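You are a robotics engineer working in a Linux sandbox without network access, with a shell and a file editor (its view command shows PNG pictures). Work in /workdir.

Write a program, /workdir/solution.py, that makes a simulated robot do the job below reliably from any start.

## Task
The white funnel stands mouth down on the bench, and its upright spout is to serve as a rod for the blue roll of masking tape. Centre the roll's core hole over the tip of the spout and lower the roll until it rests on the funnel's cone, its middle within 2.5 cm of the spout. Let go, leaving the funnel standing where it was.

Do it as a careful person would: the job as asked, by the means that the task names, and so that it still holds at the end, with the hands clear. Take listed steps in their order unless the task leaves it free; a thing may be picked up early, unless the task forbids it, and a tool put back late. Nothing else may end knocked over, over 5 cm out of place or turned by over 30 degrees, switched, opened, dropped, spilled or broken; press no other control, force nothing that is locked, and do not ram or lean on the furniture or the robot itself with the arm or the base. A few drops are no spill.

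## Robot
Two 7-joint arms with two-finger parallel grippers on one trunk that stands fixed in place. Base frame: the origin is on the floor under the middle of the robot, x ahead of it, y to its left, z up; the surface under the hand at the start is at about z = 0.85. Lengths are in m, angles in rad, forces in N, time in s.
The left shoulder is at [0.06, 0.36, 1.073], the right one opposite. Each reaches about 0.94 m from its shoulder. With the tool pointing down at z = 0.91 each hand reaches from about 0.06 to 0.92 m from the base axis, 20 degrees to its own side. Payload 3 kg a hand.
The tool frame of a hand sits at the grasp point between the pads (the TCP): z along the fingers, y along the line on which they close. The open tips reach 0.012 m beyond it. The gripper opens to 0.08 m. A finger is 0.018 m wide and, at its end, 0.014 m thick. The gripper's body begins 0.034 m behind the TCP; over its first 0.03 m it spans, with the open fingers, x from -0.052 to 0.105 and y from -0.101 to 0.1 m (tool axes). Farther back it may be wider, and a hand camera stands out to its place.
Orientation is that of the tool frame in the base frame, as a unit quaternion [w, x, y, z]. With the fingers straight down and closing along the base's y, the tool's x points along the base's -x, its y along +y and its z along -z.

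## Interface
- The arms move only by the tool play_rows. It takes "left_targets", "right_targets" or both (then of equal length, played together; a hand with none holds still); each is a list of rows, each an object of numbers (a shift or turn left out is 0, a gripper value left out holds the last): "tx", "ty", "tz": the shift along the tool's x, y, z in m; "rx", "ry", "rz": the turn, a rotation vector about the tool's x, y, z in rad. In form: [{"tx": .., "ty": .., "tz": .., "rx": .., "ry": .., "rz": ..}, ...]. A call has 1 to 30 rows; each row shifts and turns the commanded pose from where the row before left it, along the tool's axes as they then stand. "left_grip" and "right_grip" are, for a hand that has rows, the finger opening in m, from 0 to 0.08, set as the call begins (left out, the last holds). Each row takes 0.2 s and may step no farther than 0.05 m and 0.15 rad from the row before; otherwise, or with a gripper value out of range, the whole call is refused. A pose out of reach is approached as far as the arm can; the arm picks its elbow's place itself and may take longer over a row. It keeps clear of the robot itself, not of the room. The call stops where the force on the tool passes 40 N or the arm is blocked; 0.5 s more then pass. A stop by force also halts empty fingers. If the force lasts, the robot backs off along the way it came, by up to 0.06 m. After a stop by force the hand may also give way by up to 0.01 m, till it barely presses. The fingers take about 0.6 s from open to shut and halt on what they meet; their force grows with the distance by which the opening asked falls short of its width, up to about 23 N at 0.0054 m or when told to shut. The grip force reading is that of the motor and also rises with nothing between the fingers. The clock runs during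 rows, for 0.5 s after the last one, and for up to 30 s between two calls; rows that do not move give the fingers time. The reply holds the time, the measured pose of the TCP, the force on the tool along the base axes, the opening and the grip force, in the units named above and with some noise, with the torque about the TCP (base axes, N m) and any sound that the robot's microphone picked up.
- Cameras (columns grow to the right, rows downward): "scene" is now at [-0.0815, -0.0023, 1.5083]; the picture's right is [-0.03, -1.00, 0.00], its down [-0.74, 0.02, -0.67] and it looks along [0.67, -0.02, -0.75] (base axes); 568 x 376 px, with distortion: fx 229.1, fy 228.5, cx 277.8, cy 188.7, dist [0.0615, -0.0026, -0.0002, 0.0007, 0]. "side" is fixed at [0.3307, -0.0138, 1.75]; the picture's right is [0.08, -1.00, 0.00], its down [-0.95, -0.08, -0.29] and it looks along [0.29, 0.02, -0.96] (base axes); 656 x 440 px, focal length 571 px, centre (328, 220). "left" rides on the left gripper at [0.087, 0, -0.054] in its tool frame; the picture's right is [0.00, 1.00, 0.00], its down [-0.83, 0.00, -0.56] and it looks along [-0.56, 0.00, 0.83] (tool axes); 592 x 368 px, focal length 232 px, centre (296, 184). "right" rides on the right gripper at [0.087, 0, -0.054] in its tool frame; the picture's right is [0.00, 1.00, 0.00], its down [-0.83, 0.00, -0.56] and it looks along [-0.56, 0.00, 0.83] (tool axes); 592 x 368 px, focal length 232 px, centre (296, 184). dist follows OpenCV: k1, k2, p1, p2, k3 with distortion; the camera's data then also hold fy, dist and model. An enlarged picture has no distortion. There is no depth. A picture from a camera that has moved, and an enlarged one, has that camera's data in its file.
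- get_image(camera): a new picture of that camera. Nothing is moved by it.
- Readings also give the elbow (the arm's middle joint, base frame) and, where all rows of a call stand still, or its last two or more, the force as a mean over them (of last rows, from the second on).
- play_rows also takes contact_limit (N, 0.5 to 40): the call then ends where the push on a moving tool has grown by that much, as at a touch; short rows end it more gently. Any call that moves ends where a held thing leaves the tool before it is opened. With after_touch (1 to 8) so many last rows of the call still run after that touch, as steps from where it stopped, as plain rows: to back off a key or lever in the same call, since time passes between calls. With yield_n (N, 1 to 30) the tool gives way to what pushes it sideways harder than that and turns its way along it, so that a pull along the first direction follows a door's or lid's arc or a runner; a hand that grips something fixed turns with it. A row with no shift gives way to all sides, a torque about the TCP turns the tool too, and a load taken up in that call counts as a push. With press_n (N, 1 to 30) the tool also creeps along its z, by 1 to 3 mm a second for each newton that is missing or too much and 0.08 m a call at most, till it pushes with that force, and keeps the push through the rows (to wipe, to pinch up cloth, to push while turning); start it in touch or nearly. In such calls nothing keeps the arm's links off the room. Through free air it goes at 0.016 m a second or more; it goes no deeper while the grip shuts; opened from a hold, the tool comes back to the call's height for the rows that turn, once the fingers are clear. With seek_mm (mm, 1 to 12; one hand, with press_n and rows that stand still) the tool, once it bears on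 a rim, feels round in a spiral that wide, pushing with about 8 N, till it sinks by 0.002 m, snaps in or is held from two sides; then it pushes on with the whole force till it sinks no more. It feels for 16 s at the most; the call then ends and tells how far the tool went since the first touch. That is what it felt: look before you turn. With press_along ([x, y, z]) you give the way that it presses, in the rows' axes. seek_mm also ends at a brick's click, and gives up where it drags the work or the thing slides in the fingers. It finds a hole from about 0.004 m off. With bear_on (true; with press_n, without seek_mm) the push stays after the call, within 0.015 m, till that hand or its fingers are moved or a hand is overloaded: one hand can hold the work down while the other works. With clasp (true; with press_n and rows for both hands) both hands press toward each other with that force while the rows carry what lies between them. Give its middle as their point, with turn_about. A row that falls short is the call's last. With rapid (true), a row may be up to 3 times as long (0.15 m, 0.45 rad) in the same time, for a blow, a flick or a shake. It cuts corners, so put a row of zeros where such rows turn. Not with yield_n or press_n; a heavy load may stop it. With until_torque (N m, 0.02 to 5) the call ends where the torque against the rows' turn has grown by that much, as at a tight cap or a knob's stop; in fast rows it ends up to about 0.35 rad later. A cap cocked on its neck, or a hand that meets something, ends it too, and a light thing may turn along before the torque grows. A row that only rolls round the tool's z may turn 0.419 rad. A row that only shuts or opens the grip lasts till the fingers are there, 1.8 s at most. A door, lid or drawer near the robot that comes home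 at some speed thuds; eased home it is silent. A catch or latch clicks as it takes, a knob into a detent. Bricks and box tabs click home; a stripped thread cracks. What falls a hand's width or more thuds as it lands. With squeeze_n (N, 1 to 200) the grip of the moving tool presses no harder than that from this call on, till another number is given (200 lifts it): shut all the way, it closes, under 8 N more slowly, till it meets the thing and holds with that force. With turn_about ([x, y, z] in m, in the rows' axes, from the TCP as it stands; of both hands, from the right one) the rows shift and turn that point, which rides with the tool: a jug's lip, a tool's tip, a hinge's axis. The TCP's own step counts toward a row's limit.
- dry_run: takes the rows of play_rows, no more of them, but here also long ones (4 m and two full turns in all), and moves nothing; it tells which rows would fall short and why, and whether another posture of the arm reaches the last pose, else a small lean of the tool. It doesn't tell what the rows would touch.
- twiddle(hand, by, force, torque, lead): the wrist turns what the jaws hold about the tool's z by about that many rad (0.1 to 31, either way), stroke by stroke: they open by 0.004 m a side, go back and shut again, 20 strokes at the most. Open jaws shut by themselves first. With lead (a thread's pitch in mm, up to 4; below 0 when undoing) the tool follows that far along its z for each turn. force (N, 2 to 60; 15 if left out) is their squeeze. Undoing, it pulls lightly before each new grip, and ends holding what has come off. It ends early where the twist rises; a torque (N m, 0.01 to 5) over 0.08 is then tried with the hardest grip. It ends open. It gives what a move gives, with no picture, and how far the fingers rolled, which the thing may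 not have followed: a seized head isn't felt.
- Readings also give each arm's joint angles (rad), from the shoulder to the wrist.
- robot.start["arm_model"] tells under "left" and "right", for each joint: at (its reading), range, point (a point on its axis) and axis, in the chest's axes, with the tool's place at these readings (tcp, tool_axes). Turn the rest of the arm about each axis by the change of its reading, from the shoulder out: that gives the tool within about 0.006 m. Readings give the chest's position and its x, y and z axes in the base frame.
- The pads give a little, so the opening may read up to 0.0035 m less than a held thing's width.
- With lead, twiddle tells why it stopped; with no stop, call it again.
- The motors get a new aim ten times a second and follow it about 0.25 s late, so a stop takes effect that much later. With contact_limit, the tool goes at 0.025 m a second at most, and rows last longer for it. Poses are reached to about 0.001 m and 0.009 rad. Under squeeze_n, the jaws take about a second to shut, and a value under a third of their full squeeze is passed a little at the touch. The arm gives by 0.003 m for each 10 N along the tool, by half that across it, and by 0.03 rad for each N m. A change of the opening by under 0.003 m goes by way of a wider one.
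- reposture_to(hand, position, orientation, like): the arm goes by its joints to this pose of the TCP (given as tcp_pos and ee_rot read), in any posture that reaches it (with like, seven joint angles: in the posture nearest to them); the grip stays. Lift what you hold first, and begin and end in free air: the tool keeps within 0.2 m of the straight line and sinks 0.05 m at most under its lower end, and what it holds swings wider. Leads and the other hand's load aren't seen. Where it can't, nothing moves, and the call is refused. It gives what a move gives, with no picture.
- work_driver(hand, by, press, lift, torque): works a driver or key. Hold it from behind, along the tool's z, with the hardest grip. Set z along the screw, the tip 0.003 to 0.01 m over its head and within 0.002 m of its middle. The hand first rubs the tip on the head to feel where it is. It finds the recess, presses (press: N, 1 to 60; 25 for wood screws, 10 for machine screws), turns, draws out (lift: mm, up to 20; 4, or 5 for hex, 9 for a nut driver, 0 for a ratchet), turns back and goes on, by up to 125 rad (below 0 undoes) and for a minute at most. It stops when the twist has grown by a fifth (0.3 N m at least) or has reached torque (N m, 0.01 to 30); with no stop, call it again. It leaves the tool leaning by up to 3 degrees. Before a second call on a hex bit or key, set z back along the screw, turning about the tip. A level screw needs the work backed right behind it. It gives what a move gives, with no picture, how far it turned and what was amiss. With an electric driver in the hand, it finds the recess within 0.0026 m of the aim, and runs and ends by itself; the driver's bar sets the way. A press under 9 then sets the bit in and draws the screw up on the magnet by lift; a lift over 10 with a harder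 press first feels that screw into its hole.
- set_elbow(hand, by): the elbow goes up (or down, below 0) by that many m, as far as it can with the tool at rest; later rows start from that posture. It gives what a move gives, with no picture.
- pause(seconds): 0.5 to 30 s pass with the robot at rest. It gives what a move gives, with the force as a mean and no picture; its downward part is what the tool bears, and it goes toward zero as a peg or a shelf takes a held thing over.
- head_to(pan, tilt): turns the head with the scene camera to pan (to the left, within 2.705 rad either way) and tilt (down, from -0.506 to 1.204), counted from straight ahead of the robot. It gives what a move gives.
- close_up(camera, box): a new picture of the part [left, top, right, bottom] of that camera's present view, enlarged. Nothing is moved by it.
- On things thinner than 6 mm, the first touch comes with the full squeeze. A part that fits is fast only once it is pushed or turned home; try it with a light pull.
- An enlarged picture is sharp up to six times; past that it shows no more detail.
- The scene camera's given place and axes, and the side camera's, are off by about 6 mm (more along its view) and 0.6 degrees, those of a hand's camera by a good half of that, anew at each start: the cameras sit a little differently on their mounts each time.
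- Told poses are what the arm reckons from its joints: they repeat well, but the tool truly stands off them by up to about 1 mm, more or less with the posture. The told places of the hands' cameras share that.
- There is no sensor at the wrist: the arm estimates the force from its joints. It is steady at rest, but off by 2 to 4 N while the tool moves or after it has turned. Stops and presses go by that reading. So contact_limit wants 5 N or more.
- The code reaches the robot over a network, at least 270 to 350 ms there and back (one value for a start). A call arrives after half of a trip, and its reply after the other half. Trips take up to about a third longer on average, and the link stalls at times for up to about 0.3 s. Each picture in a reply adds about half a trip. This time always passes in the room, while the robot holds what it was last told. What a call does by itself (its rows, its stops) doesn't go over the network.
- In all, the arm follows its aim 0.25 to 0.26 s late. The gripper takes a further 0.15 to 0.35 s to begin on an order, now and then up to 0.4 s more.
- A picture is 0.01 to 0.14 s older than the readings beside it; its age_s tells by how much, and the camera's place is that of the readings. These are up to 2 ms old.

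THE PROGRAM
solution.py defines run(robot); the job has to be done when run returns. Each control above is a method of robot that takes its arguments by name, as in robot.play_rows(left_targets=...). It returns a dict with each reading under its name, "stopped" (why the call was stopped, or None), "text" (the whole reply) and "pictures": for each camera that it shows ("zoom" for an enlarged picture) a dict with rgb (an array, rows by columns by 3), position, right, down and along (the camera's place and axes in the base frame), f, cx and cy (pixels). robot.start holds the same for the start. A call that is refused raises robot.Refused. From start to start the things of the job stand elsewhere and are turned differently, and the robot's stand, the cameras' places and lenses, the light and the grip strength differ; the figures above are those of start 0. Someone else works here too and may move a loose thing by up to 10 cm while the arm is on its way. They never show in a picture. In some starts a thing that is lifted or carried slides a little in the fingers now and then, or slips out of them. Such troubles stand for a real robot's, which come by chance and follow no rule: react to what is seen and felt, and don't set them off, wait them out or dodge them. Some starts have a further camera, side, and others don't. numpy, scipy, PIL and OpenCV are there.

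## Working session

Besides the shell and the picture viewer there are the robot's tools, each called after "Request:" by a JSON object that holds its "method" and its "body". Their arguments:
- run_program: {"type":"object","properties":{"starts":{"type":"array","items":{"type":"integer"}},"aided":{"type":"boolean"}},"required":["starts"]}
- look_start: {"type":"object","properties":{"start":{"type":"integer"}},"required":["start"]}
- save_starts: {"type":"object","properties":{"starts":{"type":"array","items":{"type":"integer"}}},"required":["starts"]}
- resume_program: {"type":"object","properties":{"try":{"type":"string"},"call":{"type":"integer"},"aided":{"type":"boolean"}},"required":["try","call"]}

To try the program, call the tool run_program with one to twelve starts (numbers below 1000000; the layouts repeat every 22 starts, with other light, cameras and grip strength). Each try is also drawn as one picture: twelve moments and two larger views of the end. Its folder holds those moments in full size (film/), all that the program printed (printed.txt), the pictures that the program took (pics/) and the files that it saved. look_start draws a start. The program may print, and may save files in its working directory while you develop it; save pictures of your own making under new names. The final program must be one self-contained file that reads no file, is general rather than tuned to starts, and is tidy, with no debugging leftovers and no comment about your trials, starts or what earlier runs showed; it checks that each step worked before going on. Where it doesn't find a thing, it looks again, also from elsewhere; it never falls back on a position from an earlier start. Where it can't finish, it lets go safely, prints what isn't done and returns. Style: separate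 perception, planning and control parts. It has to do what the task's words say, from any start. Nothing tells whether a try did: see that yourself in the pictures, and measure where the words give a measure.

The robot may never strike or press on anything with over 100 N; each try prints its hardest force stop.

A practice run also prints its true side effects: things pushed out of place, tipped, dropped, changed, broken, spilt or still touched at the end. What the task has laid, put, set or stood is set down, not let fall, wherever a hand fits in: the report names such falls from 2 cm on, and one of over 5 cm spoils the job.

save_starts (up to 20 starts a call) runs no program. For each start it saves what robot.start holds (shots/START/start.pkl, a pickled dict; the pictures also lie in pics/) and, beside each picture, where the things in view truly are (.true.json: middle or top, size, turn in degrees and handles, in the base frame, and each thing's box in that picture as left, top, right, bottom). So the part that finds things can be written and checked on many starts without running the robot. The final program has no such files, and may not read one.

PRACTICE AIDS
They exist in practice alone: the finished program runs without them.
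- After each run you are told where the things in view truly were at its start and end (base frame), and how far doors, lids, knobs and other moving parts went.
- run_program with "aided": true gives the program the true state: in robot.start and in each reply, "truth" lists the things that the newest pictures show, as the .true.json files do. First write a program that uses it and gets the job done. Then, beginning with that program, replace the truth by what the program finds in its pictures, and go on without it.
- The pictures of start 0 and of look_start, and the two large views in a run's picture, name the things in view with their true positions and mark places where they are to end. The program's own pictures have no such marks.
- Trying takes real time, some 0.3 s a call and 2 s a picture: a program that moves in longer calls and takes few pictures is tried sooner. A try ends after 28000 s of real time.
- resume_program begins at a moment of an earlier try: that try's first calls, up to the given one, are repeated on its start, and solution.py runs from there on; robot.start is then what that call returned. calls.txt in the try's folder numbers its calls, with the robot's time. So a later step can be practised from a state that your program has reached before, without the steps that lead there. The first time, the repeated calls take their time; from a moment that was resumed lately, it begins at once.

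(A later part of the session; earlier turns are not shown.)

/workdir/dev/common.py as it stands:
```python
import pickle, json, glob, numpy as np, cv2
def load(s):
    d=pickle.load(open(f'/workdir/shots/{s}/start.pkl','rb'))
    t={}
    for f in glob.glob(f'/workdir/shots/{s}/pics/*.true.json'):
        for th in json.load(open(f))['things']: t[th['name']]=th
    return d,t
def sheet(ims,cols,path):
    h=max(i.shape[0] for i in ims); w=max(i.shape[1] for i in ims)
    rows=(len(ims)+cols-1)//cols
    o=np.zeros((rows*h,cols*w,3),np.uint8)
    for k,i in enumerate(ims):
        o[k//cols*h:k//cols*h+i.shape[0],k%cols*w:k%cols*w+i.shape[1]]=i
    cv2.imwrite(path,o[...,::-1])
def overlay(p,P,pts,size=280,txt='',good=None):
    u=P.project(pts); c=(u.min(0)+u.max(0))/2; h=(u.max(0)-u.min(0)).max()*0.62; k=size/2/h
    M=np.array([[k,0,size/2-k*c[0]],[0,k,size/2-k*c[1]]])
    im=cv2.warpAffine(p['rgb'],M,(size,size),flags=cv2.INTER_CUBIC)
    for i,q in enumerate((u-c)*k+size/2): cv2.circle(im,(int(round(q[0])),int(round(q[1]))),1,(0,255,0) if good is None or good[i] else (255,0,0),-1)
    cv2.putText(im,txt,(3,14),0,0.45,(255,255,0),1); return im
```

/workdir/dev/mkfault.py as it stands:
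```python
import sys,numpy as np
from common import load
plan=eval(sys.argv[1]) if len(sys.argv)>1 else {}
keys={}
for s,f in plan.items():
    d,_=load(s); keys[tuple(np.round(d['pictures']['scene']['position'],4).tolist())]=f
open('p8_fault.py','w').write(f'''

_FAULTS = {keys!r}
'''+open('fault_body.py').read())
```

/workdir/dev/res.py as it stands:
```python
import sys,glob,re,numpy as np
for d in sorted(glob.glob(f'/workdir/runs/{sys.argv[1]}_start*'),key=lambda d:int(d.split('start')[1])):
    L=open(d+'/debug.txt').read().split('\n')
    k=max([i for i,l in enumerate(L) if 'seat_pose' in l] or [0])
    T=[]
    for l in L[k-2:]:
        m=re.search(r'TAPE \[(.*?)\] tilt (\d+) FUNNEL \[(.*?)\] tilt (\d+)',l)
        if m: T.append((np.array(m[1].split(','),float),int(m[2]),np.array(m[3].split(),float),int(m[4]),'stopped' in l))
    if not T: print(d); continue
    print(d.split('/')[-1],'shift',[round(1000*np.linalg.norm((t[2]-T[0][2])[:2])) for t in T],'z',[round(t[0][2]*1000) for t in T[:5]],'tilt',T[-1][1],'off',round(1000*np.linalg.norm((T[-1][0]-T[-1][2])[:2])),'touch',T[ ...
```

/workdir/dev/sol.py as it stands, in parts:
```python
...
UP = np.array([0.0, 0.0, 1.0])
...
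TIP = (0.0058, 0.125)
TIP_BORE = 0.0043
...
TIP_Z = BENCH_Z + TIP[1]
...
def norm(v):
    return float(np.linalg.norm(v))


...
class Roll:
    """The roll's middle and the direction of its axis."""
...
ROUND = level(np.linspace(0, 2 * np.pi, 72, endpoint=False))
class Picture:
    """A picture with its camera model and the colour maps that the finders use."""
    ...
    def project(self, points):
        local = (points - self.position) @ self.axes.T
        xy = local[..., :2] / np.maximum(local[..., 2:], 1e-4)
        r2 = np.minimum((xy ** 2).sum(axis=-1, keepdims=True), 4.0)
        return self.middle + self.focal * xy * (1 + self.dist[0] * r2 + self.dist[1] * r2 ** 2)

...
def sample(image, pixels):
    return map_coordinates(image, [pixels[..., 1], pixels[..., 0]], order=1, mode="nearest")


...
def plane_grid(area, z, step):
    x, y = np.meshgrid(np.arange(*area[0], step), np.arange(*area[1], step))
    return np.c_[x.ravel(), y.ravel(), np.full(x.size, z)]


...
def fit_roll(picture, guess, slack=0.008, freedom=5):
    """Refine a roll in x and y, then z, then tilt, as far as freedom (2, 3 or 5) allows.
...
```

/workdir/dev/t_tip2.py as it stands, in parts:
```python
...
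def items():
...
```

Request:
{"method": "run_program", "body": {"starts": [20,0,14,6,13,2,3,4,16,17,10,21], "aided": true}}

```text
start 20: the program ran to its end; ended at 102 s after 59 calls; force stops 0; side effects: none; picture: runs/015_start20/film.png
truly, at the start (base frame, m): masking tape middle [0.703, 0.078, 0.862], turned 179.0 degrees; funnel middle [0.69, -0.207, 0.912], turned 69.0 degrees; cured resin cover middle [0.83, 0.22, 0.858], turned -101.0 degrees; sanding block middle [0.845, 0.075, 0.865], turned -18.0 degrees
truly, at the end (base frame, m): masking tape middle [0.689, -0.213, 0.897], turned 142.0 degrees; funnel middle [0.694, -0.201, 0.912], turned 70.0 degrees; sanding block middle [0.846, 0.076, 0.865], turned -18.0 degrees; support scrap middle [0.925, -0.153, 0.865], turned -90.0 degrees; support scrap middle [0.925, -0.207, 0.865], turned -75.0 degrees; scrap tub middle [0.95, -0.18, 0.88], turned -90.0 degrees; support scrap middle [0.975, -0.153, 0.865], turned -60.0 degrees; sponge middle [0.97, -0.02, 0.866]; support scrap middle [0.975, -0.207, 0.865], turned -45.0 degrees; cured resin cover middle [0.83, 0.22, 0.858], turned -101.0 degrees
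truly, parts that move: top drawer unit drawer slides from 0 (shut) to 375 (open) mm: 0 at the start, 0 to 0 on the way, 0 at the end; second drawer unit drawer slides from 0 (shut) to 375 (open) mm: 0 at the start, 0 to 0 on the way, 0 at the end
FAULT ('putat', 0.775, 0.085, 0.903)
put cost 0.3962613763080749
Setback: forced put.
Done: the roll rests on the cone, 4 mm from the spout.

start 0: the program ran to its end; ended at 112 s after 61 calls; force stops 0; side effects: none; picture: runs/015_start0/film.png
truly, at the start (base frame, m): masking tape middle [0.567, 0.114, 0.862], turned -123.0 degrees; funnel middle [0.697, -0.101, 0.912], turned 8.0 degrees; cured resin cover middle [0.78, 0.27, 0.858], turned -101.0 degrees; sanding block middle [0.795, 0.125, 0.865], turned -18.0 degrees
truly, at the end (base frame, m): masking tape middle [0.687, -0.099, 0.896], turned -138.0 degrees; funnel middle [0.697, -0.099, 0.912], turned 8.0 degrees; support scrap middle [0.875, -0.103, 0.865], turned -90.0 degrees; support scrap middle [0.875, -0.157, 0.865], turned -75.0 degrees; scrap tub middle [0.9, -0.13, 0.88], turned -90.0 degrees; sanding block middle [0.796, 0.124, 0.865], turned -18.0 degrees; support scrap middle [0.925, -0.103, 0.865], turned -60.0 degrees; support scrap middle [0.925, -0.157, 0.865], turned -45.0 degrees; sponge middle [0.92, 0.03, 0.866]; microfibre cloth middle [0.852, -0.382, 0.853], its own corners [[0.732, -0.259, 0.853], [0.727, -0.493, 0.854], [0.964, -0.5, 0.853], [0.969, -0.266, 0.853]], 100% lying open
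truly, parts that move: top drawer unit drawer slides from 0 (shut) to 375 (open) mm: 0 at the start, 0 to 0 on the way, 0 at the end; second drawer unit drawer slides from 0 (shut) to 375 (open) mm: 0 at the start, 0 to 0 on the way, 0 at the end
FAULT ('putat', 0.735, 0.135, 0.903)
put cost 0.9406280244721862
Setback: forced put.
Done: the roll rests on the cone, 1 mm from the spout.

start 14: the program ran to its end; ended at 124 s after 65 calls; force stops 0; side effects: none; picture: runs/015_start14/film.png
truly, at the start (base frame, m): masking tape middle [0.698, 0.163, 0.862], turned -20.0 degrees; funnel middle [0.77, -0.268, 0.912], turned -73.0 degrees; cured resin cover middle [0.83, 0.17, 0.858], turned -101.0 degrees; resin bracket middle [0.845, 0.34, 0.87], turned -114.0 degrees; sanding block middle [0.845, 0.025, 0.865], turned -18.0 degrees
truly, at the end (base frame, m): masking tape middle [0.77, -0.257, 0.895], turned -70.0 degrees; funnel middle [0.775, -0.264, 0.912], turned -71.0 degrees; support scrap middle [0.925, -0.203, 0.865], turned -90.0 degrees; sanding block middle [0.845, 0.025, 0.865], turned -18.0 degrees; support scrap middle [0.925, -0.257, 0.865], turned -75.0 degrees; scrap tub middle [0.95, -0.23, 0.88], turned -90.0 degrees; support scrap middle [0.975, -0.203, 0.865], turned -60.0 degrees; sponge middle [0.97, -0.07, 0.866]; support scrap middle [0.975, -0.257, 0.865], turned -45.0 degrees; cured resin cover middle [0.83, 0.17, 0.858], turned -101.0 degrees; microfibre cloth middle [0.902, -0.482, 0.853], its own corners [[0.782, -0.359, 0.853], [0.777, -0.593, 0.854], [1.014, -0.6, 0.853], [1.019, -0.366, 0.853]], 100% lying open
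truly, parts that move: top drawer unit drawer slides from 0 (shut) to 375 (open) mm: 0 at the start, 0 to 0 on the way, 0 at the end; second drawer unit drawer slides from 0 (shut) to 375 (open) mm: 0 at the start, 0 to 0 on the way, 0 at the end
FAULT ('putat', 0.77, 0.17, 0.89)
put cost 0.7428998552464927
Setback: forced put.
Done: the roll rests on the cone, 3 mm from the spout.

start 6: the program ran to its end; ended at 129 s after 76 calls; force stops 0; side effects: none; picture: runs/015_start6/film.png
truly, at the start (base frame, m): masking tape middle [0.627, 0.2, 0.862], turned -155.0 degrees; funnel middle [0.642, -0.431, 0.912], turned -94.0 degrees; sanding block middle [0.795, 0.125, 0.865], turned -18.0 degrees; cured resin cover middle [0.78, 0.27, 0.858], turned -101.0 degrees; microfibre cloth middle [0.852, -0.382, 0.853], its own corners [[0.732, -0.259, 0.853], [0.727, -0.493, 0.854], [0.964, -0.5, 0.853], [0.969, -0.266, 0.853]], 100% lying open
truly, at the end (base frame, m): masking tape middle [0.647, -0.42, 0.896], turned 108.0 degrees; funnel middle [0.643, -0.43, 0.912], turned -94.0 degrees; microfibre cloth middle [0.852, -0.382, 0.853], its own corners [[0.733, -0.258, 0.853], [0.727, -0.492, 0.854], [0.964, -0.5, 0.853], [0.969, -0.266, 0.853]], 100% lying open; support scrap middle [0.883, -0.156, 0.865], turned -72.0 degrees; support scrap middle [0.882, -0.102, 0.865], turned -87.0 degrees; scrap tub middle [0.91, -0.127, 0.88], turned -86.0 degrees; support scrap middle [0.933, -0.154, 0.865], turned -42.0 degrees; worn build platform middle [0.82, -0.63, 0.895], turned -90.0 degrees; support scrap middle [0.931, -0.1, 0.865], turned -57.0 degrees
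truly, parts that move: top drawer unit drawer slides from 0 (shut) to 375 (open) mm: 0 at the start, 0 to 0 on the way, 0 at the end; second drawer unit drawer slides from 0 (shut) to 375 (open) mm: 0 at the start, 0 to 0 on the way, 0 at the end
FAULT ('putat', 0.76, -0.3, 0.875)
put cost 0.8177604458347981
Setback: forced put.
Setback: something stopped the fingers above the pinch.
Done: the roll rests on the cone, 3 mm from the spout.

start 13: the program ran to its end; ended at 116 s after 65 calls; force stops 0; side effects: none; picture: runs/015_start13/film.png
truly, at the start (base frame, m): masking tape middle [0.704, 0.095, 0.862], turned -112.0 degrees; funnel middle [0.681, -0.414, 0.912], turned -107.0 degrees
truly, at the end (base frame, m): masking tape middle [0.688, -0.402, 0.897], turned 176.0 degrees; funnel middle [0.686, -0.411, 0.912], turned -107.0 degrees; support scrap middle [0.975, -0.257, 0.865], turned -75.0 degrees; support scrap middle [0.975, -0.203, 0.865], turned -90.0 degrees; scrap tub middle [1.0, -0.23, 0.88], turned -90.0 degrees; microfibre cloth middle [0.952, -0.482, 0.853], its own corners [[0.832, -0.359, 0.853], [0.827, -0.593, 0.854], [1.064, -0.6, 0.853], [1.069, -0.366, 0.853]], 100% lying open; support scrap middle [1.025, -0.257, 0.865], turned -45.0 degrees; support scrap middle [1.025, -0.203, 0.865], turned -60.0 degrees
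truly, parts that move: top drawer unit drawer slides from 0 (shut) to 375 (open) mm: 0 at the start, 0 to 0 on the way, 0 at the end; second drawer unit drawer slides from 0 (shut) to 375 (open) mm: 0 at the start, 0 to 0 on the way, 0 at the end
FAULT ('putat', 0.83, 0.04, 0.903)
put cost 0.484962361049618
Setback: forced put.
Done: the roll rests on the cone, 2 mm from the spout.

start 2: the program ran to its end; ended at 100 s after 59 calls; force stops 0; side effects: none; picture: runs/015_start2/film.png
truly, at the start (base frame, m): masking tape middle [0.562, 0.217, 0.862], turned 43.0 degrees; funnel middle [0.628, -0.08, 0.912], turned -102.0 degrees; sanding block middle [0.845, 0.075, 0.865], turned -18.0 degrees; support scrap middle [0.925, -0.153, 0.865], turned -90.0 degrees
truly, at the end (base frame, m): masking tape middle [0.631, -0.113, 0.895], turned -15.0 degrees; funnel middle [0.629, -0.123, 0.912], turned -105.0 degrees; sanding block middle [0.845, 0.075, 0.865], turned -18.0 degrees; cured resin cover middle [0.83, 0.22, 0.858], turned -101.0 degrees; support scrap middle [0.925, -0.153, 0.865], turned -90.0 degrees
truly, parts that move: top drawer unit drawer slides from 0 (shut) to 375 (open) mm: 0 at the start, 0 to 0 on the way, 0 at the end; second drawer unit drawer slides from 0 (shut) to 375 (open) mm: 0 at the start, 0 to 0 on the way, 0 at the end
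FAULT ('lean', 0.088, 90, 0.897)
lean cost 1.5239977476339246
Setback: forced lean.
Done: the roll rests on the cone, 1 mm from the spout.

start 3: the program ran to its end; ended at 116 s after 61 calls; force stops 0; side effects: none; picture: runs/015_start3/film.png
truly, at the start (base frame, m): masking tape middle [0.667, 0.162, 0.862], turned 5.0 degrees; funnel middle [0.67, -0.176, 0.912], turned 10.0 degrees; cured resin cover middle [0.83, 0.17, 0.858], turned -101.0 degrees; resin bracket middle [0.845, 0.34, 0.87], turned -114.0 degrees; sanding block middle [0.845, 0.025, 0.865], turned -18.0 degrees
truly, at the end (base frame, m): masking tape middle [0.677, -0.223, 0.895], turned -48.0 degrees; funnel middle [0.684, -0.221, 0.912], turned 13.0 degrees; sanding block middle [0.845, 0.025, 0.865], turned -18.0 degrees; support scrap middle [0.925, -0.203, 0.865], turned -90.0 degrees; scrap tub middle [0.95, -0.23, 0.88], turned -90.0 degrees; sponge middle [0.97, -0.07, 0.866]; cured resin cover middle [0.83, 0.17, 0.858], turned -101.0 degrees; support scrap middle [0.975, -0.203, 0.865], turned -60.0 degrees; support scrap middle [0.975, -0.257, 0.865], turned -45.0 degrees
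truly, parts that move: top drawer unit drawer slides from 0 (shut) to 375 (open) mm: 0 at the start, 0 to 0 on the way, 0 at the end; second drawer unit drawer slides from 0 (shut) to 375 (open) mm: 0 at the start, 0 to 0 on the way, 0 at the end; third drawer unit drawer slides from 0 (shut) to 375 (open) mm: 0 at the start, 0 to 0 on the way, 0 at the end
FAULT ('lean', 0.095, 120, 0.889)
lean cost 0.6740755781610347
Setback: forced lean.
Done: the roll rests on the cone, 3 mm from the spout.

start 4: the program ran to its end; ended at 105 s after 59 calls; force stops 0; side effects: none; picture: runs/015_start4/film.png
truly, at the start (base frame, m): masking tape middle [0.593, 0.149, 0.862], turned -135.0 degrees; funnel middle [0.709, -0.138, 0.912], turned -159.0 degrees; cured resin cover middle [0.83, 0.22, 0.858], turned -101.0 degrees
truly, at the end (base frame, m): masking tape middle [0.737, -0.142, 0.897], turned -164.0 degrees; funnel middle [0.729, -0.145, 0.912], turned -151.0 degrees; sanding block middle [0.845, 0.075, 0.865], turned -18.0 degrees; support scrap middle [0.925, -0.153, 0.865], turned -90.0 degrees; scrap tub middle [0.95, -0.18, 0.88], turned -90.0 degrees; sponge middle [0.97, -0.02, 0.866]; cured resin cover middle [0.83, 0.22, 0.858], turned -101.0 degrees; support scrap middle [0.975, -0.153, 0.865], turned -60.0 degrees; support scrap middle [0.975, -0.207, 0.865], turned -45.0 degrees
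truly, parts that move: top drawer unit drawer slides from 0 (shut) to 375 (open) mm: 0 at the start, 0 to 0 on the way, 0 at the end; second drawer unit drawer slides from 0 (shut) to 375 (open) mm: 0 at the start, 0 to 0 on the way, 0 at the end
FAULT ('lean', 0.1, 160, 0.882)
lean cost 0.7451676807403734
Setback: forced lean.
Done: the roll rests on the cone, 1 mm from the spout.

start 16: the program ran to its end; ended at 101 s after 59 calls; force stops 0; side effects: none; picture: runs/015_start16/film.png
truly, at the start (base frame, m): masking tape middle [0.697, 0.009, 0.862], turned -5.0 degrees; funnel middle [0.636, -0.381, 0.912], turned 163.0 degrees; sanding block middle [0.895, 0.025, 0.865], turned -18.0 degrees; cured resin cover middle [0.88, 0.17, 0.858], turned -101.0 degrees
truly, at the end (base frame, m): masking tape middle [0.621, -0.42, 0.896], turned -67.0 degrees; funnel middle [0.61, -0.42, 0.912], turned 169.0 degrees
truly, parts that move: top drawer unit drawer slides from 0 (shut) to 375 (open) mm: 0 at the start, 0 to 0 on the way, 0 at the end; second drawer unit drawer slides from 0 (shut) to 375 (open) mm: 0 at the start, 0 to 0 on the way, 0 at the end
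FAULT ('lean', 0.085, 60, 0.902)
lean cost 1.339195173918841
Setback: forced lean.
Done: the roll rests on the cone, 2 mm from the spout.

start 17: the program ran to its end; ended at 113 s after 62 calls; force stops 0; side effects: none; picture: runs/015_start17/film.png
truly, at the start (base frame, m): masking tape middle [0.561, 0.325, 0.862], turned 178.0 degrees; funnel middle [0.551, -0.214, 0.912], turned -83.0 degrees; scrap tub middle [0.95, -0.18, 0.88], turned -90.0 degrees; microfibre cloth middle [0.902, -0.432, 0.853], its own corners [[0.782, -0.309, 0.853], [0.777, -0.543, 0.854], [1.014, -0.55, 0.853], [1.019, -0.316, 0.853]], 100% lying open
truly, at the end (base frame, m): masking tape middle [0.551, -0.206, 0.895], turned 98.0 degrees; funnel middle [0.552, -0.217, 0.912], turned -82.0 degrees
truly, parts that move: top drawer unit drawer slides from 0 (shut) to 375 (open) mm: 0 at the start, 0 to 0 on the way, 0 at the end; second drawer unit drawer slides from 0 (shut) to 375 (open) mm: 0 at the start, 0 to 0 on the way, 0 at the end
FAULT ('lean', 0.115, 90, 0.865)
lean cost 4.815174200960834
Setback: forced lean.
Done: the roll rests on the cone, 1 mm from the spout.

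start 10: the program ran to its end; ended at 104 s after 59 calls; force stops 0; side effects: none; picture: runs/015_start10/film.png
truly, at the start (base frame, m): masking tape middle [0.514, 0.204, 0.862], turned 120.0 degrees; funnel middle [0.637, -0.408, 0.912], turned 77.0 degrees; cured resin cover middle [0.78, 0.22, 0.858], turned -101.0 degrees; sanding block middle [0.795, 0.075, 0.865], turned -18.0 degrees
truly, at the end (base frame, m): masking tape middle [0.631, -0.42, 0.895], turned 106.0 degrees; funnel middle [0.637, -0.409, 0.912], turned 77.0 degrees; microfibre cloth middle [0.852, -0.432, 0.853], its own corners [[0.732, -0.309, 0.853], [0.727, -0.543, 0.854], [0.964, -0.55, 0.853], [0.969, -0.316, 0.853]], 100% lying open; support scrap middle [0.875, -0.207, 0.865], turned -75.0 degrees; support scrap middle [0.875, -0.153, 0.865], turned -90.0 degrees; scrap tub middle [0.9, -0.18, 0.88], turned -90.0 degrees; support scrap middle [0.925, -0.207, 0.865], turned -45.0 degrees; support scrap middle [0.925, -0.153, 0.865], turned -60.0 degrees
truly, parts that move: top drawer unit drawer slides from 0 (shut) to 375 (open) mm: 0 at the start, 0 to 0 on the way, 0 at the end; second drawer unit drawer slides from 0 (shut) to 375 (open) mm: 0 at the start, 0 to 0 on the way, 0 at the end
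FAULT ('putat', 0.45, 0.2, 0.865)
put cost 0.018898890409964685
Setback: forced put.
Done: the roll rests on the cone, 4 mm from the spout.

start 21: the program ran to its end; ended at 100 s after 59 calls; force stops 0; side effects: none; picture: runs/015_start21/film.png
truly, at the start (base frame, m): masking tape middle [0.612, 0.436, 0.862], turned -68.0 degrees; funnel middle [0.65, 0.003, 0.912], turned -165.0 degrees
truly, at the end (base frame, m): masking tape middle [0.661, 0.0, 0.897], turned -123.0 degrees; funnel middle [0.651, 0.0, 0.912], turned -166.0 degrees; sanding block middle [0.895, 0.125, 0.865], turned -18.0 degrees
truly, parts that move: top drawer unit drawer slides from 0 (shut) to 375 (open) mm: 0 at the start, 0 to 0 on the way, 0 at the end; second drawer unit drawer slides from 0 (shut) to 375 (open) mm: 0 at the start, 0 to 0 on the way, 0 at the end; blow gun trigger turns from 0 (shut) to 12 (open) degrees: -0 at the start, -0 to -0 on the way, -0 at the end
FAULT ('putat', 0.6, 0.6, 0.865)
put cost 0.139208602177605
Setback: forced put.
Done: the roll rests on the cone, 3 mm from the spout.
```

```bash
cd /workdir/dev; python3 res.py 015; cd ../runs; for d in 015_*; do echo $d; grep -A10 'forced' $d/debug.txt | grep -E "'scene'|locate_roll|plan_pinch" | cut -c1-150; done
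```

```text
015_start0 shift [0, 1, 1, 2, 2, 2, 2, 2, 2] z [922, 907, 910, 896, 896] tilt 2 off 1 touch True setbacks 1
015_start2 shift [0, 2, 2, 0, 0, 0, 0, 0, 0] z [924, 906, 907, 895, 895] tilt 0 off 1 touch False setbacks 1
015_start3 shift [0, 2, 4, 8, 8, 8, 8, 8, 8] z [924, 907, 908, 895, 895] tilt 4 off 3 touch False setbacks 1
015_start4 shift [0, 3, 4, 2, 2, 2, 2, 2, 2] z [923, 907, 908, 897, 897] tilt 3 off 2 touch False setbacks 1
015_start6 shift [0, 2, 2, 1, 1, 1, 1, 1, 1] z [923, 908, 909, 896, 896] tilt 4 off 3 touch True setbacks 2
015_start10 shift [0, 1, 2, 1, 1, 1, 1, 1, 1] z [923, 906, 907, 895, 895] tilt 6 off 4 touch False setbacks 1
015_start13 shift [0, 1, 1, 6, 6, 6, 6, 6, 6] z [921, 907, 909, 897, 897] tilt 2 off 1 touch True setbacks 1
015_start14 shift [0, 2, 3, 6, 6, 6, 6, 6, 6] z [923, 907, 907, 895, 895] tilt 4 off 3 touch False setbacks 1
015_start16 shift [0, 0, 1, 6, 6, 6, 6, 6, 6] z [923, 907, 909, 896, 896] tilt 3 off 2 touch True setbacks 1
015_start17 shift [0, 2, 4, 1, 1, 1, 1, 1, 1] z [922, 906, 908, 895, 895] tilt 2 off 1 touch False setbacks 1
015_start20 shift [0, 1, 2, 7, 7, 7, 7, 7, 7] z [922, 907, 909, 897, 897] tilt 5 off 3 touch True setbacks 1
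015_start21 shift [0, 2, 3, 3, 3, 3, 3, 3, 3] z [923, 907, 909, 897, 897] tilt 3 off 2 touch True setbacks 1
015_start0
#28 get_image {'camera': 'scene'}  TAPE [0.745, 0.141, 0.883] tilt 22 FUNNEL [ 0.6871 -0.1024  0.912 ] tilt 0
  locate_roll (array([0.7443, 0.1411, 0.8821]), 22)
  plan_pinch Pinch(cost=np.float64(0.4248570711637055), hand='left', side=-1, heading=np.float64(0.7372684136315931))
015_start10
#28 get_image {'camera': 'scene'}  TAPE [0.534, 0.179, 0.862] tilt 0 FUNNEL [ 0.6348 -0.4177  0.912 ] tilt 0
  locate_roll (array([0.5348, 0.1788, 0.8628]), 0)
  plan_pinch Pinch(cost=np.float64(0.034542961880441155), hand='right', side=-1, heading=np.float64(-0.19876760447690933))
015_start13
#28 get_image {'camera': 'scene'}  TAPE [0.825, 0.033, 0.882] tilt 22 FUNNEL [ 0.6839 -0.4044  0.912 ] tilt 0
  locate_roll (array([0.8247, 0.0332, 0.8832]), 22)
015_start14
#28 get_image {'camera': 'scene'}  TAPE [0.764, 0.172, 0.873] tilt 11 FUNNEL [ 0.7671 -0.2584  0.912 ] tilt 0
  locate_roll (array([0.7639, 0.171 , 0.8732]), 12)
015_start16
#28 get_image {'camera': 'scene'}  TAPE [0.692, -0.304, 0.862] tilt 0 FUNNEL [ 0.6238 -0.4179  0.912 ] tilt 0
  locate_roll (array([ 0.6932, -0.3042,  0.8614]), 0)
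  plan_pinch Pinch(cost=np.float64(0.5440187883145832), hand='right', side=1, heading=np.float64(-1.2207744282178572))
015_start17
#29 get_image {'camera': 'scene'}  TAPE [0.553, -0.088, 0.862] tilt 0 FUNNEL [ 0.5504 -0.2061  0.912 ] tilt 0
  locate_roll (array([ 0.5529, -0.0888,  0.8616]), 0)
  plan_pinch Pinch(cost=np.float64(0.5540882289230679), hand='right', side=1, heading=np.float64(-0.8061597591592916))
015_start2
#28 get_image {'camera': 'scene'}  TAPE [0.631, 0.028, 0.862] tilt 0 FUNNEL [ 0.6314 -0.1133  0.912 ] tilt 0
  locate_roll (array([0.6295, 0.0275, 0.8606]), 0)
  plan_pinch Pinch(cost=np.float64(0.48971346582638386), hand='right', side=1, heading=np.float64(-0.4499402202376732))
015_start20
#28 get_image {'camera': 'scene'}  TAPE [0.771, 0.078, 0.882] tilt 21 FUNNEL [ 0.6864 -0.2163  0.912 ] tilt 0
  locate_roll (array([0.7723, 0.0778, 0.8816]), 21)
  plan_pinch Pinch(cost=np.float64(0.6821065342683996), hand='right', side=-1, heading=np.float64(0.027546049229614566))
015_start21
#28 get_image {'camera': 'scene'}  TAPE [0.6, 0.602, 0.862] tilt 0 FUNNEL [0.6597 0.0056 0.912 ] tilt 0
  locate_roll (array([0.5993, 0.6007, 0.8617]), 0)
  plan_pinch Pinch(cost=np.float64(0.1392419868375102), hand='left', side=-1, heading=np.float64(1.4669606966826017))
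015_start3
#28 get_image {'camera': 'scene'}  TAPE [0.614, -0.097, 0.862] tilt 0 FUNNEL [ 0.6813 -0.2204  0.912 ] tilt 0
  locate_roll (array([ 0.615 , -0.0972,  0.8622]), 0)
  plan_pinch Pinch(cost=np.float64(0.38449262019090413), hand='right', side=1, heading=np.float64(-0.34354896998451845))
015_start4
#28 get_image {'camera': 'scene'}  TAPE [0.616, -0.095, 0.862] tilt 0 FUNNEL [ 0.7398 -0.1403  0.912 ] tilt 0
  locate_roll (array([ 0.6154, -0.0942,  0.861 ]), 0)
  plan_pinch Pinch(cost=np.float64(0.4577484128217922), hand='right', side=-1, heading=np.float64(-0.6011546382165891))
015_start6
#29 get_image {'camera': 'scene'}  TAPE [0.755, -0.302, 0.867] tilt 1 FUNNEL [ 0.6427 -0.421   0.912 ] tilt 0
  locate_roll (array([ 0.7572, -0.3014,  0.8672]), 0)
  plan_pinch Pinch(cost=np.float64(0.5289116829295224), hand='right', side=1, heading=np.float64(-0.9631556373950922))
```

```bash
cd /workdir/runs; sed -E 's/ q \[[^]]*\]//; s/FUNNEL \[[^]]*\] tilt 0//' 015_start10/debug.txt | cut -c1-200 | sed -n '30,40p'; echo; sed -E 's/FUNNEL \[[^]]*\] tilt 0//' 015_start6/debug.txt | cut -c1-260 | sed -n '32,72p'
```

```text
#21 get_image {'camera': 'right'}  TAPE [0.516, 0.203, 1.037] tilt 0 
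  sight_held [0.5165 0.2037 1.0365] in tool [-0.0047 -0.0459  0.007 ] [ 0.7659  0.0014 -0.6429]
put cost 0.018898890409964685
#22 right t=40.2 rows=17 [0.4414, 0.1539, 0.8733] F [1.1, 0.1, -1.5] o 0.0184 34.4  TAPE [0.449, 0.2, 0.867] tilt 0   
#23 right t=42.2 rows=4 [0.4414, 0.1539, 0.8731] F [-0.2, 0.1, -0.8] o 0.0454 0.0  TAPE [0.431, 0.184, 0.847] tilt 49   
#24 right t=45.2 rows=11 [0.4417, 0.153, 1.0349] F [-0.8, 1.0, -1.5] o 0.0454 0.0  TAPE [0.448, 0.185, 1.004] tilt 72   
Setback: forced put.
#25 right t=47.3 rows=4 [0.4413, 0.1533, 1.0354] F [-0.8, 0.9, -0.1] o 0.08 0.2  TAPE [0.533, 0.178, 0.865] tilt 3   ['heard: thud']
#26 get_image {'camera': 'left'}  TAPE [0.534, 0.179, 0.863] tilt 0 
#27 get_image {'camera': 'right'}  TAPE [0.534, 0.179, 0.862] tilt 0 
#28 get_image {'camera': 'scene'}  TAPE [0.534, 0.179, 0.862] tilt 0 

put cost 0.8177604458347981
#22 right t=42.7 rows=30 [0.7108, -0.3045, 0.9939] F [0.2, -1.0, 0.5] o 0.0182 41.1 q [ 0.3  0.5  0.   1.7 -0.9  1.3 -1. ]  TAPE [0.757, -0.302, 0.983] tilt 0   
#23 right t=44.9 rows=7 [0.7108, -0.3044, 0.8867] F [-0.6, 1.3, 0.5] o 0.0182 42.1 q [ 0.3  0.7 -0.   1.7 -0.9  1.2 -0.8]  TAPE [0.756, -0.302, 0.876] tilt 0   
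#24 right t=46.9 rows=4 [0.7106, -0.3044, 0.8868] F [-0.5, 0.9, 1.6] o 0.0452 0.0 q [ 0.3  0.7 -0.   1.7 -0.9  1.2 -0.8]  TAPE [0.755, -0.302, 0.867] tilt 1   
#25 right t=49.7 rows=10 [0.7096, -0.3043, 1.0357] F [-0.1, 1.6, 0.9] o 0.0452 0.0 q [ 0.3  0.4  0.   1.6 -0.9  1.4 -1. ]  TAPE [0.755, -0.302, 0.867] tilt 1   
Setback: forced put.
#26 right t=51.7 rows=4 [0.7096, -0.3043, 1.0356] F [-0.2, 1.4, 1.1] o 0.0802 0.0 q [ 0.3  0.4  0.   1.6 -0.9  1.4 -1. ]  TAPE [0.755, -0.302, 0.867] tilt 1   
#27 get_image {'camera': 'left'}  TAPE [0.755, -0.302, 0.867] tilt 1 
#28 get_image {'camera': 'right'}  TAPE [0.755, -0.302, 0.867] tilt 1 
#29 get_image {'camera': 'scene'}  TAPE [0.755, -0.302, 0.867] tilt 1 
  locate_roll (array([ 0.7572, -0.3014,  0.8672]), 0)
  locate_funnel [ 0.6442 -0.4213  0.85  ]
  plan_pinch Pinch(cost=np.float64(0.5289116829295224), hand='right', side=1, heading=np.float64(-0.9631556373950922))
#30 left t=55.7 rows=1 [0.4003, 0.4203, 1.3734] F [-0.1, 0.0, -0.7] o 0.0802 0.1 q [ 0.3 -0.5 -0.3  1.8 -0.1  1.9 -0.8]  TAPE [0.755, -0.302, 0.867] tilt 1   
#31 right t=57.9 rows=7 [0.7246, -0.1741, 1.0336] F [-1.1, 1.7, 1.0] o 0.0422 0.1 q [ 0.4  0.4  0.1  1.7 -1.   1.1 -1.2]  TAPE [0.755, -0.302, 0.867] tilt 1   
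#32 get_image {'camera': 'right'}  TAPE [0.755, -0.302, 0.867] tilt 1 
  sight_roll [ 0.7573 -0.3009  0.8676] 1 err [-0.0017 -0.0012  0.0008  0.0041  0.0001  0.0006]
#33 get_image {'camera': 'left'}  TAPE [0.755, -0.302, 0.867] tilt 1 
#34 get_image {'camera': 'right'}  TAPE [0.755, -0.302, 0.867] tilt 1 
#35 get_image {'camera': 'scene'}  TAPE [0.755, -0.302, 0.867] tilt 1 
  locate_funnel [ 0.6441 -0.4215  0.85  ]
#36 right t=64.8 rows=14 [0.7922, -0.2729, 0.9136] F [-0.7, 0.9, 2.5] o 0.0422 0.0 q [ 0.2  0.7  0.   1.6 -1.2  0.9 -1.1]  TAPE [0.755, -0.302, 0.867] tilt 1   
#37 get_image {'camera': 'right'}  TAPE [0.755, -0.302, 0.867] tilt 1 
  sight_roll [ 0.7577 -0.3005  0.867 ] 1 err [-0.0017 -0.0012  0.0008  0.0041  0.0001  0.0006]
#38 right t=66.7 rows=1 [0.7922, -0.2729, 0.8997] F [0.8, -0.5, -0.3] o 0.0422 0.1 q [ 0.2  0.7  0.   1.6 -1.2  0.9 -1.1]  TAPE [0.755, -0.302, 0.867] tilt 1   
#39 right t=68.4 rows=9 [0.7927, -0.2736, 0.8988] F [-0.7, -0.4, 1.2] o 0.0422 0.1 q [ 0.2  0.7  0.   1.6 -1.2  0.9 -1.1]  TAPE [0.755, -0.302, 0.867] tilt 1  stopped in row 4 (right hand): the force on the tool changed by as muc 
Setback: something stopped the fingers above the pinch.
#40 right t=71.0 rows=9 [0.7936, -0.2727, 1.0335] F [-0.5, 0.4, -0.8] o 0.0422 0.2 q [ 0.2  0.5  0.   1.6 -1.1  1.  -1.3]  TAPE [0.755, -0.302, 0.867] tilt 1   
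#41 right t=73.2 rows=4 [0.7936, -0.2727, 1.0335] F [-0.6, 0.5, -0.9] o 0.0802 0.1 q [ 0.2  0.5  0.   1.6 -1.1  1.  -1.3]  TAPE [0.755, -0.302, 0.867] tilt 1   
#42 get_image {'camera': 'left'}  TAPE [0.755, -0.302, 0.867] tilt 1 
#43 get_image {'camera': 'right'}  TAPE [0.755, -0.302, 0.867] tilt 1 
#44 get_image {'camera': 'scene'}  TAPE [0.755, -0.302, 0.867] tilt 1 
  locate_roll (array([ 0.7277, -0.2858,  0.8884]), 0)
  locate_funnel [ 0.6437 -0.4206  0.85  ]
  plan_pinch Pinch(cost=np.float64(0.382378121004769), hand='right', side=1, heading=np.float64(-0.9364461394261867))
#45 left t=77.2 rows=1 [0.4, 0.4203, 1.3732] F [0.2, 0.9, 0.9] o 0.0802 0.0 q [ 0.3 -0.5 -0.3  1.8 -0.1  1.9 -0.8]  TAPE [0.755, -0.302, 0.867] tilt 1   
#46 right t=79.2 rows=6 [0.6914, -0.1605, 1.0339] F [-1.8, 0.5, -1.2] o 0.0422 0.0 q [ 0.4  0.4  0.1  1.8 -1.1  1.1 -1.1]  TAPE [0.755, -0.302, 0.867] tilt 1   
#47 get_image {'camera': 'right'}  TAPE [0.755, -0.302, 0.867] tilt 1 
  locate_roll (array([ 0.7568, -0.3002,  0.869 ]), 0)
  sight_roll [ 0.7568 -0.3002  0.869 ] 0 err [-0.0017 -0.0012  0.0008  0.0041  0.0001  0.0006]
#48 get_image {'camera': 'left'}  TAPE [0.755, -0.302, 0.867] tilt 1 
```

```bash
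cd /workdir/dev; python3 - <<'E'
import pickle
from common import *
log=pickle.load(open('/workdir/runs/015_start6/log.pkl','rb'))
ims=[]
for n,out,rd in log:
    t=[t['centre'] for t in out['truth'] if t['name']=='scrap tub']
    print(n,list(out['pictures']),t,end='; ')
    if 36<=n<=46 and 'right' in out['pictures']: ims.append(out['pictures']['right']['rgb'])
sheet(ims,2,'o.png')
E
```

```text
1 ['left'] []; 2 ['right'] []; 3 ['scene'] []; 6 ['right'] []; 8 ['right'] []; 9 ['left'] []; 10 ['right'] []; 11 ['scene'] []; 13 ['right'] [[0.9, -0.13, 0.88]]; 16 ['right'] [[0.9, -0.13, 0.88]]; 19 ['right'] [[0.9, -0.13, 0.88]]; 21 ['right'] [[0.9, -0.13, 0.88]]; 27 ['left'] [[0.9, -0.13, 0.88]]; 28 ['right'] [[0.9, -0.13, 0.88]]; 29 ['scene'] [[0.9, -0.13, 0.88]]; 32 ['right'] [[0.9, -0.13, 0.88]]; 33 ['left'] [[0.9, -0.13, 0.88]]; 34 ['right'] [[0.9, -0.13, 0.88]]; 35 ['scene'] [[0.9, -0.13, 0.88]]; 37 ['right'] [[0.9, -0.13, 0.88]]; 42 ['left'] [[0.901, -0.13, 0.88]]; 43 ['right'] [[0.901, -0.13, 0.88]]; 44 ['scene'] [[0.901, -0.13, 0.88]]; 47 ['right'] [[0.901, -0.13, 0.88]]; 48 ['left'] [[0.901, -0.13, 0.88]]; 49 ['right'] [[0.901, -0.13, 0.88]]; 50 ['scene'] [[0.901, -0.13, 0.88]]; 52 ['right'] [[0.901, -0.13, 0.88]]; 56 ['right'] [[0.91, -0.127, 0.88]]; 59 ['right'] [[0.91, -0.127, 0.88]]; 61 ['right'] [[0.91, -0.127, 0.88]]; 63 ['right'] [[0.91, -0.127, 0.88]]; 66 ['right'] [[0.91, -0.127, 0.88]]; 68 ['right'] [[0.91, -0.127, 0.88]]; 76 ['right'] [[0.91, -0.127, 0.88]]; 
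```

View /workdir/dev/o.png

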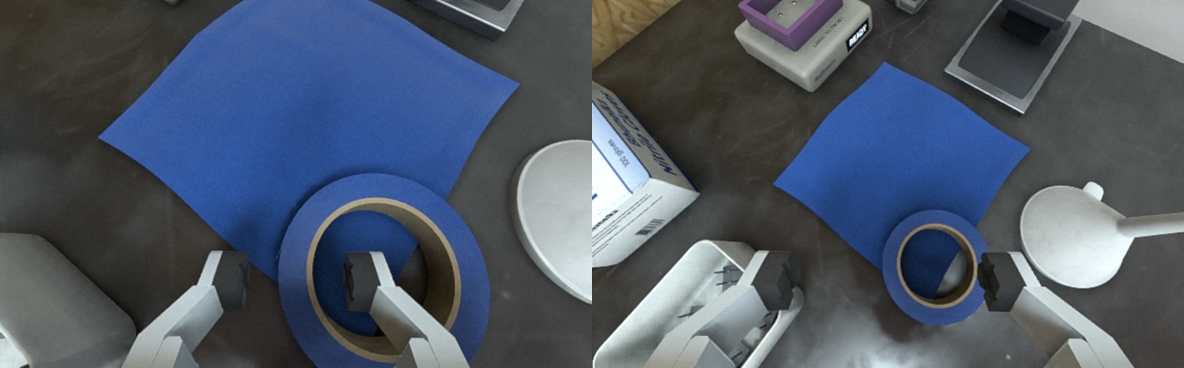

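```bash
cd /workdir/dev && cat > t_marg.py <<'E'
import pickle,sys,glob,re,numpy as np
from common import *
from sol import *
from multiprocessing import Pool
def one(d):
    use={};n=0
    for l in open(d+'/debug.txt'):
        if l.startswith('#'): n=int(l[1:].split()[0])
        elif l.startswith('  '): use.setdefault(n,[]).append(l)
    tip=[];held=[];ly=[];seat=[]
    for n,out,rd in pickle.load(open(d+'/log.pkl','rb')):
        for l in use.get(n,[]):
            if not re.match('  (locate_tip \[|sight_held|sight_roll)',l): continue
            cam,p=list(out['pictures'].items())[0]; P=Picture(p)
            V=[np.array(x.split(),float) for x in re.findall(r'\[(.*?)\]',l)]
            if 'locate_tip' in l:
                tips=plane_grid([(m-0.03,m+0.03) for m in V[0][:2]],TIP_Z,0.0005)
                bore,lip=(sample(P.log_whiteness,P.project(tips[:,None]+r*ROUND[::4])) for r in (0.7*TIP_BORE,(TIP_BORE+TIP[0])/2))
                s=np.tanh((lip-bore)/12).mean(1)-0.02*lip.std(1); k=s.argmax()
                tip.append((float(s[k]),float(s[np.linalg.norm(tips-tips[k],axis=1)>0.005].max()),d[-11:],n))
            elif 'sight_held' in l:
                w,x,y,z=rd[cam+'_ee_rot']; R=Rotation.from_quat([x,y,z,w]).as_matrix()
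                r,s=fit_roll(P,Roll(V[0],R@V[2])); r,s=fit_roll(P,r,slack=0.004); held.append((float(s),d[-11:],n))
            elif '] 0 err' in l:
                r,s=fit_roll(P,Roll(V[0],UP)); ly.append((float(s),d[-11:],n))
    return tip,held,ly
if __name__=='__main__':
    with Pool(2) as p: R=p.map(one,sorted(glob.glob('/workdir/runs/01[0-9]_*')))
    tip,held,ly=(sum((r[k] for r in R),[]) for k in range(3))
    f=lambda L:[tuple(round(x,2) if isinstance(x,float) else x for x in t) for t in L]
    print(len(tip),'tip lowest',f(sorted(tip)[:5])); print('false highest',f(sorted(tip,key=lambda t:-t[1])[:5]))
    print(len(held),'held',f(sorted(held)[:6])); print(len(ly),'lying',f(sorted(ly)[:6]))
E
OMP_NUM_THREADS=1 python3 t_marg.py 2>&1 | grep -v -i warn
```

```text
  if not re.match('  (locate_tip \[|sight_held|sight_roll)',l): continue
186 tip lowest [(0.76, 0.49, '/010_start1', 26), (0.82, 0.36, '014_start43', 28), (0.85, 0.32, '/010_start6', 26), (0.87, 0.41, '/015_start0', 48), (0.87, 0.43, '012_start18', 26)]
false highest [(0.97, 0.59, '012_start22', 44), (0.96, 0.57, '015_start16', 49), (0.98, 0.57, '014_start48', 28), (0.99, 0.57, '013_start27', 38), (0.94, 0.55, '012_start19', 26)]
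495 held [(0.65, '/010_start6', 28), (0.68, '012_start18', 24), (0.69, '013_start35', 23), (0.72, '014_start48', 30), (0.72, '010_start11', 24), (0.72, '010_start10', 24)]
222 lying [(0.72, '014_start46', 15), (0.72, '014_start48', 15), (0.72, '/015_start6', 47), (0.73, '/010_start2', 12), (0.73, '/010_start9', 12), (0.74, '012_start23', 12)]
```

```bash
cd /workdir/dev && cat build.sh && grep -n "TIP_SEEN" *.py | grep -v '^sol' ; wc -l p*.py
```

```text
cd /workdir/dev
cat p1_head.py p2_perc.py p2b_perc.py p3_plan.py p4_ctl.py p5_job.py > sol.py
if [ "$1" = final ]; then cp sol.py ../solution.py; else python3 mkfault.py "${1:-dict()}"; cat sol.py p8_fault.py p9_debug.py > ../solution.py; fi
python3 -c "import sol"
p2_perc.py:5:TIP_SEEN = 0.6
p2b_perc.py:20:    return at_height(tips[scores.argmax()], BENCH_Z) if scores.max() > TIP_SEEN else None
  111 p1_head.py
  288 p2_perc.py
   62 p2b_perc.py
  238 p3_plan.py
  103 p4_ctl.py
  282 p5_job.py
   57 p8_fault.py
   49 p9_debug.py
  322 perc.py
 1512 total
```

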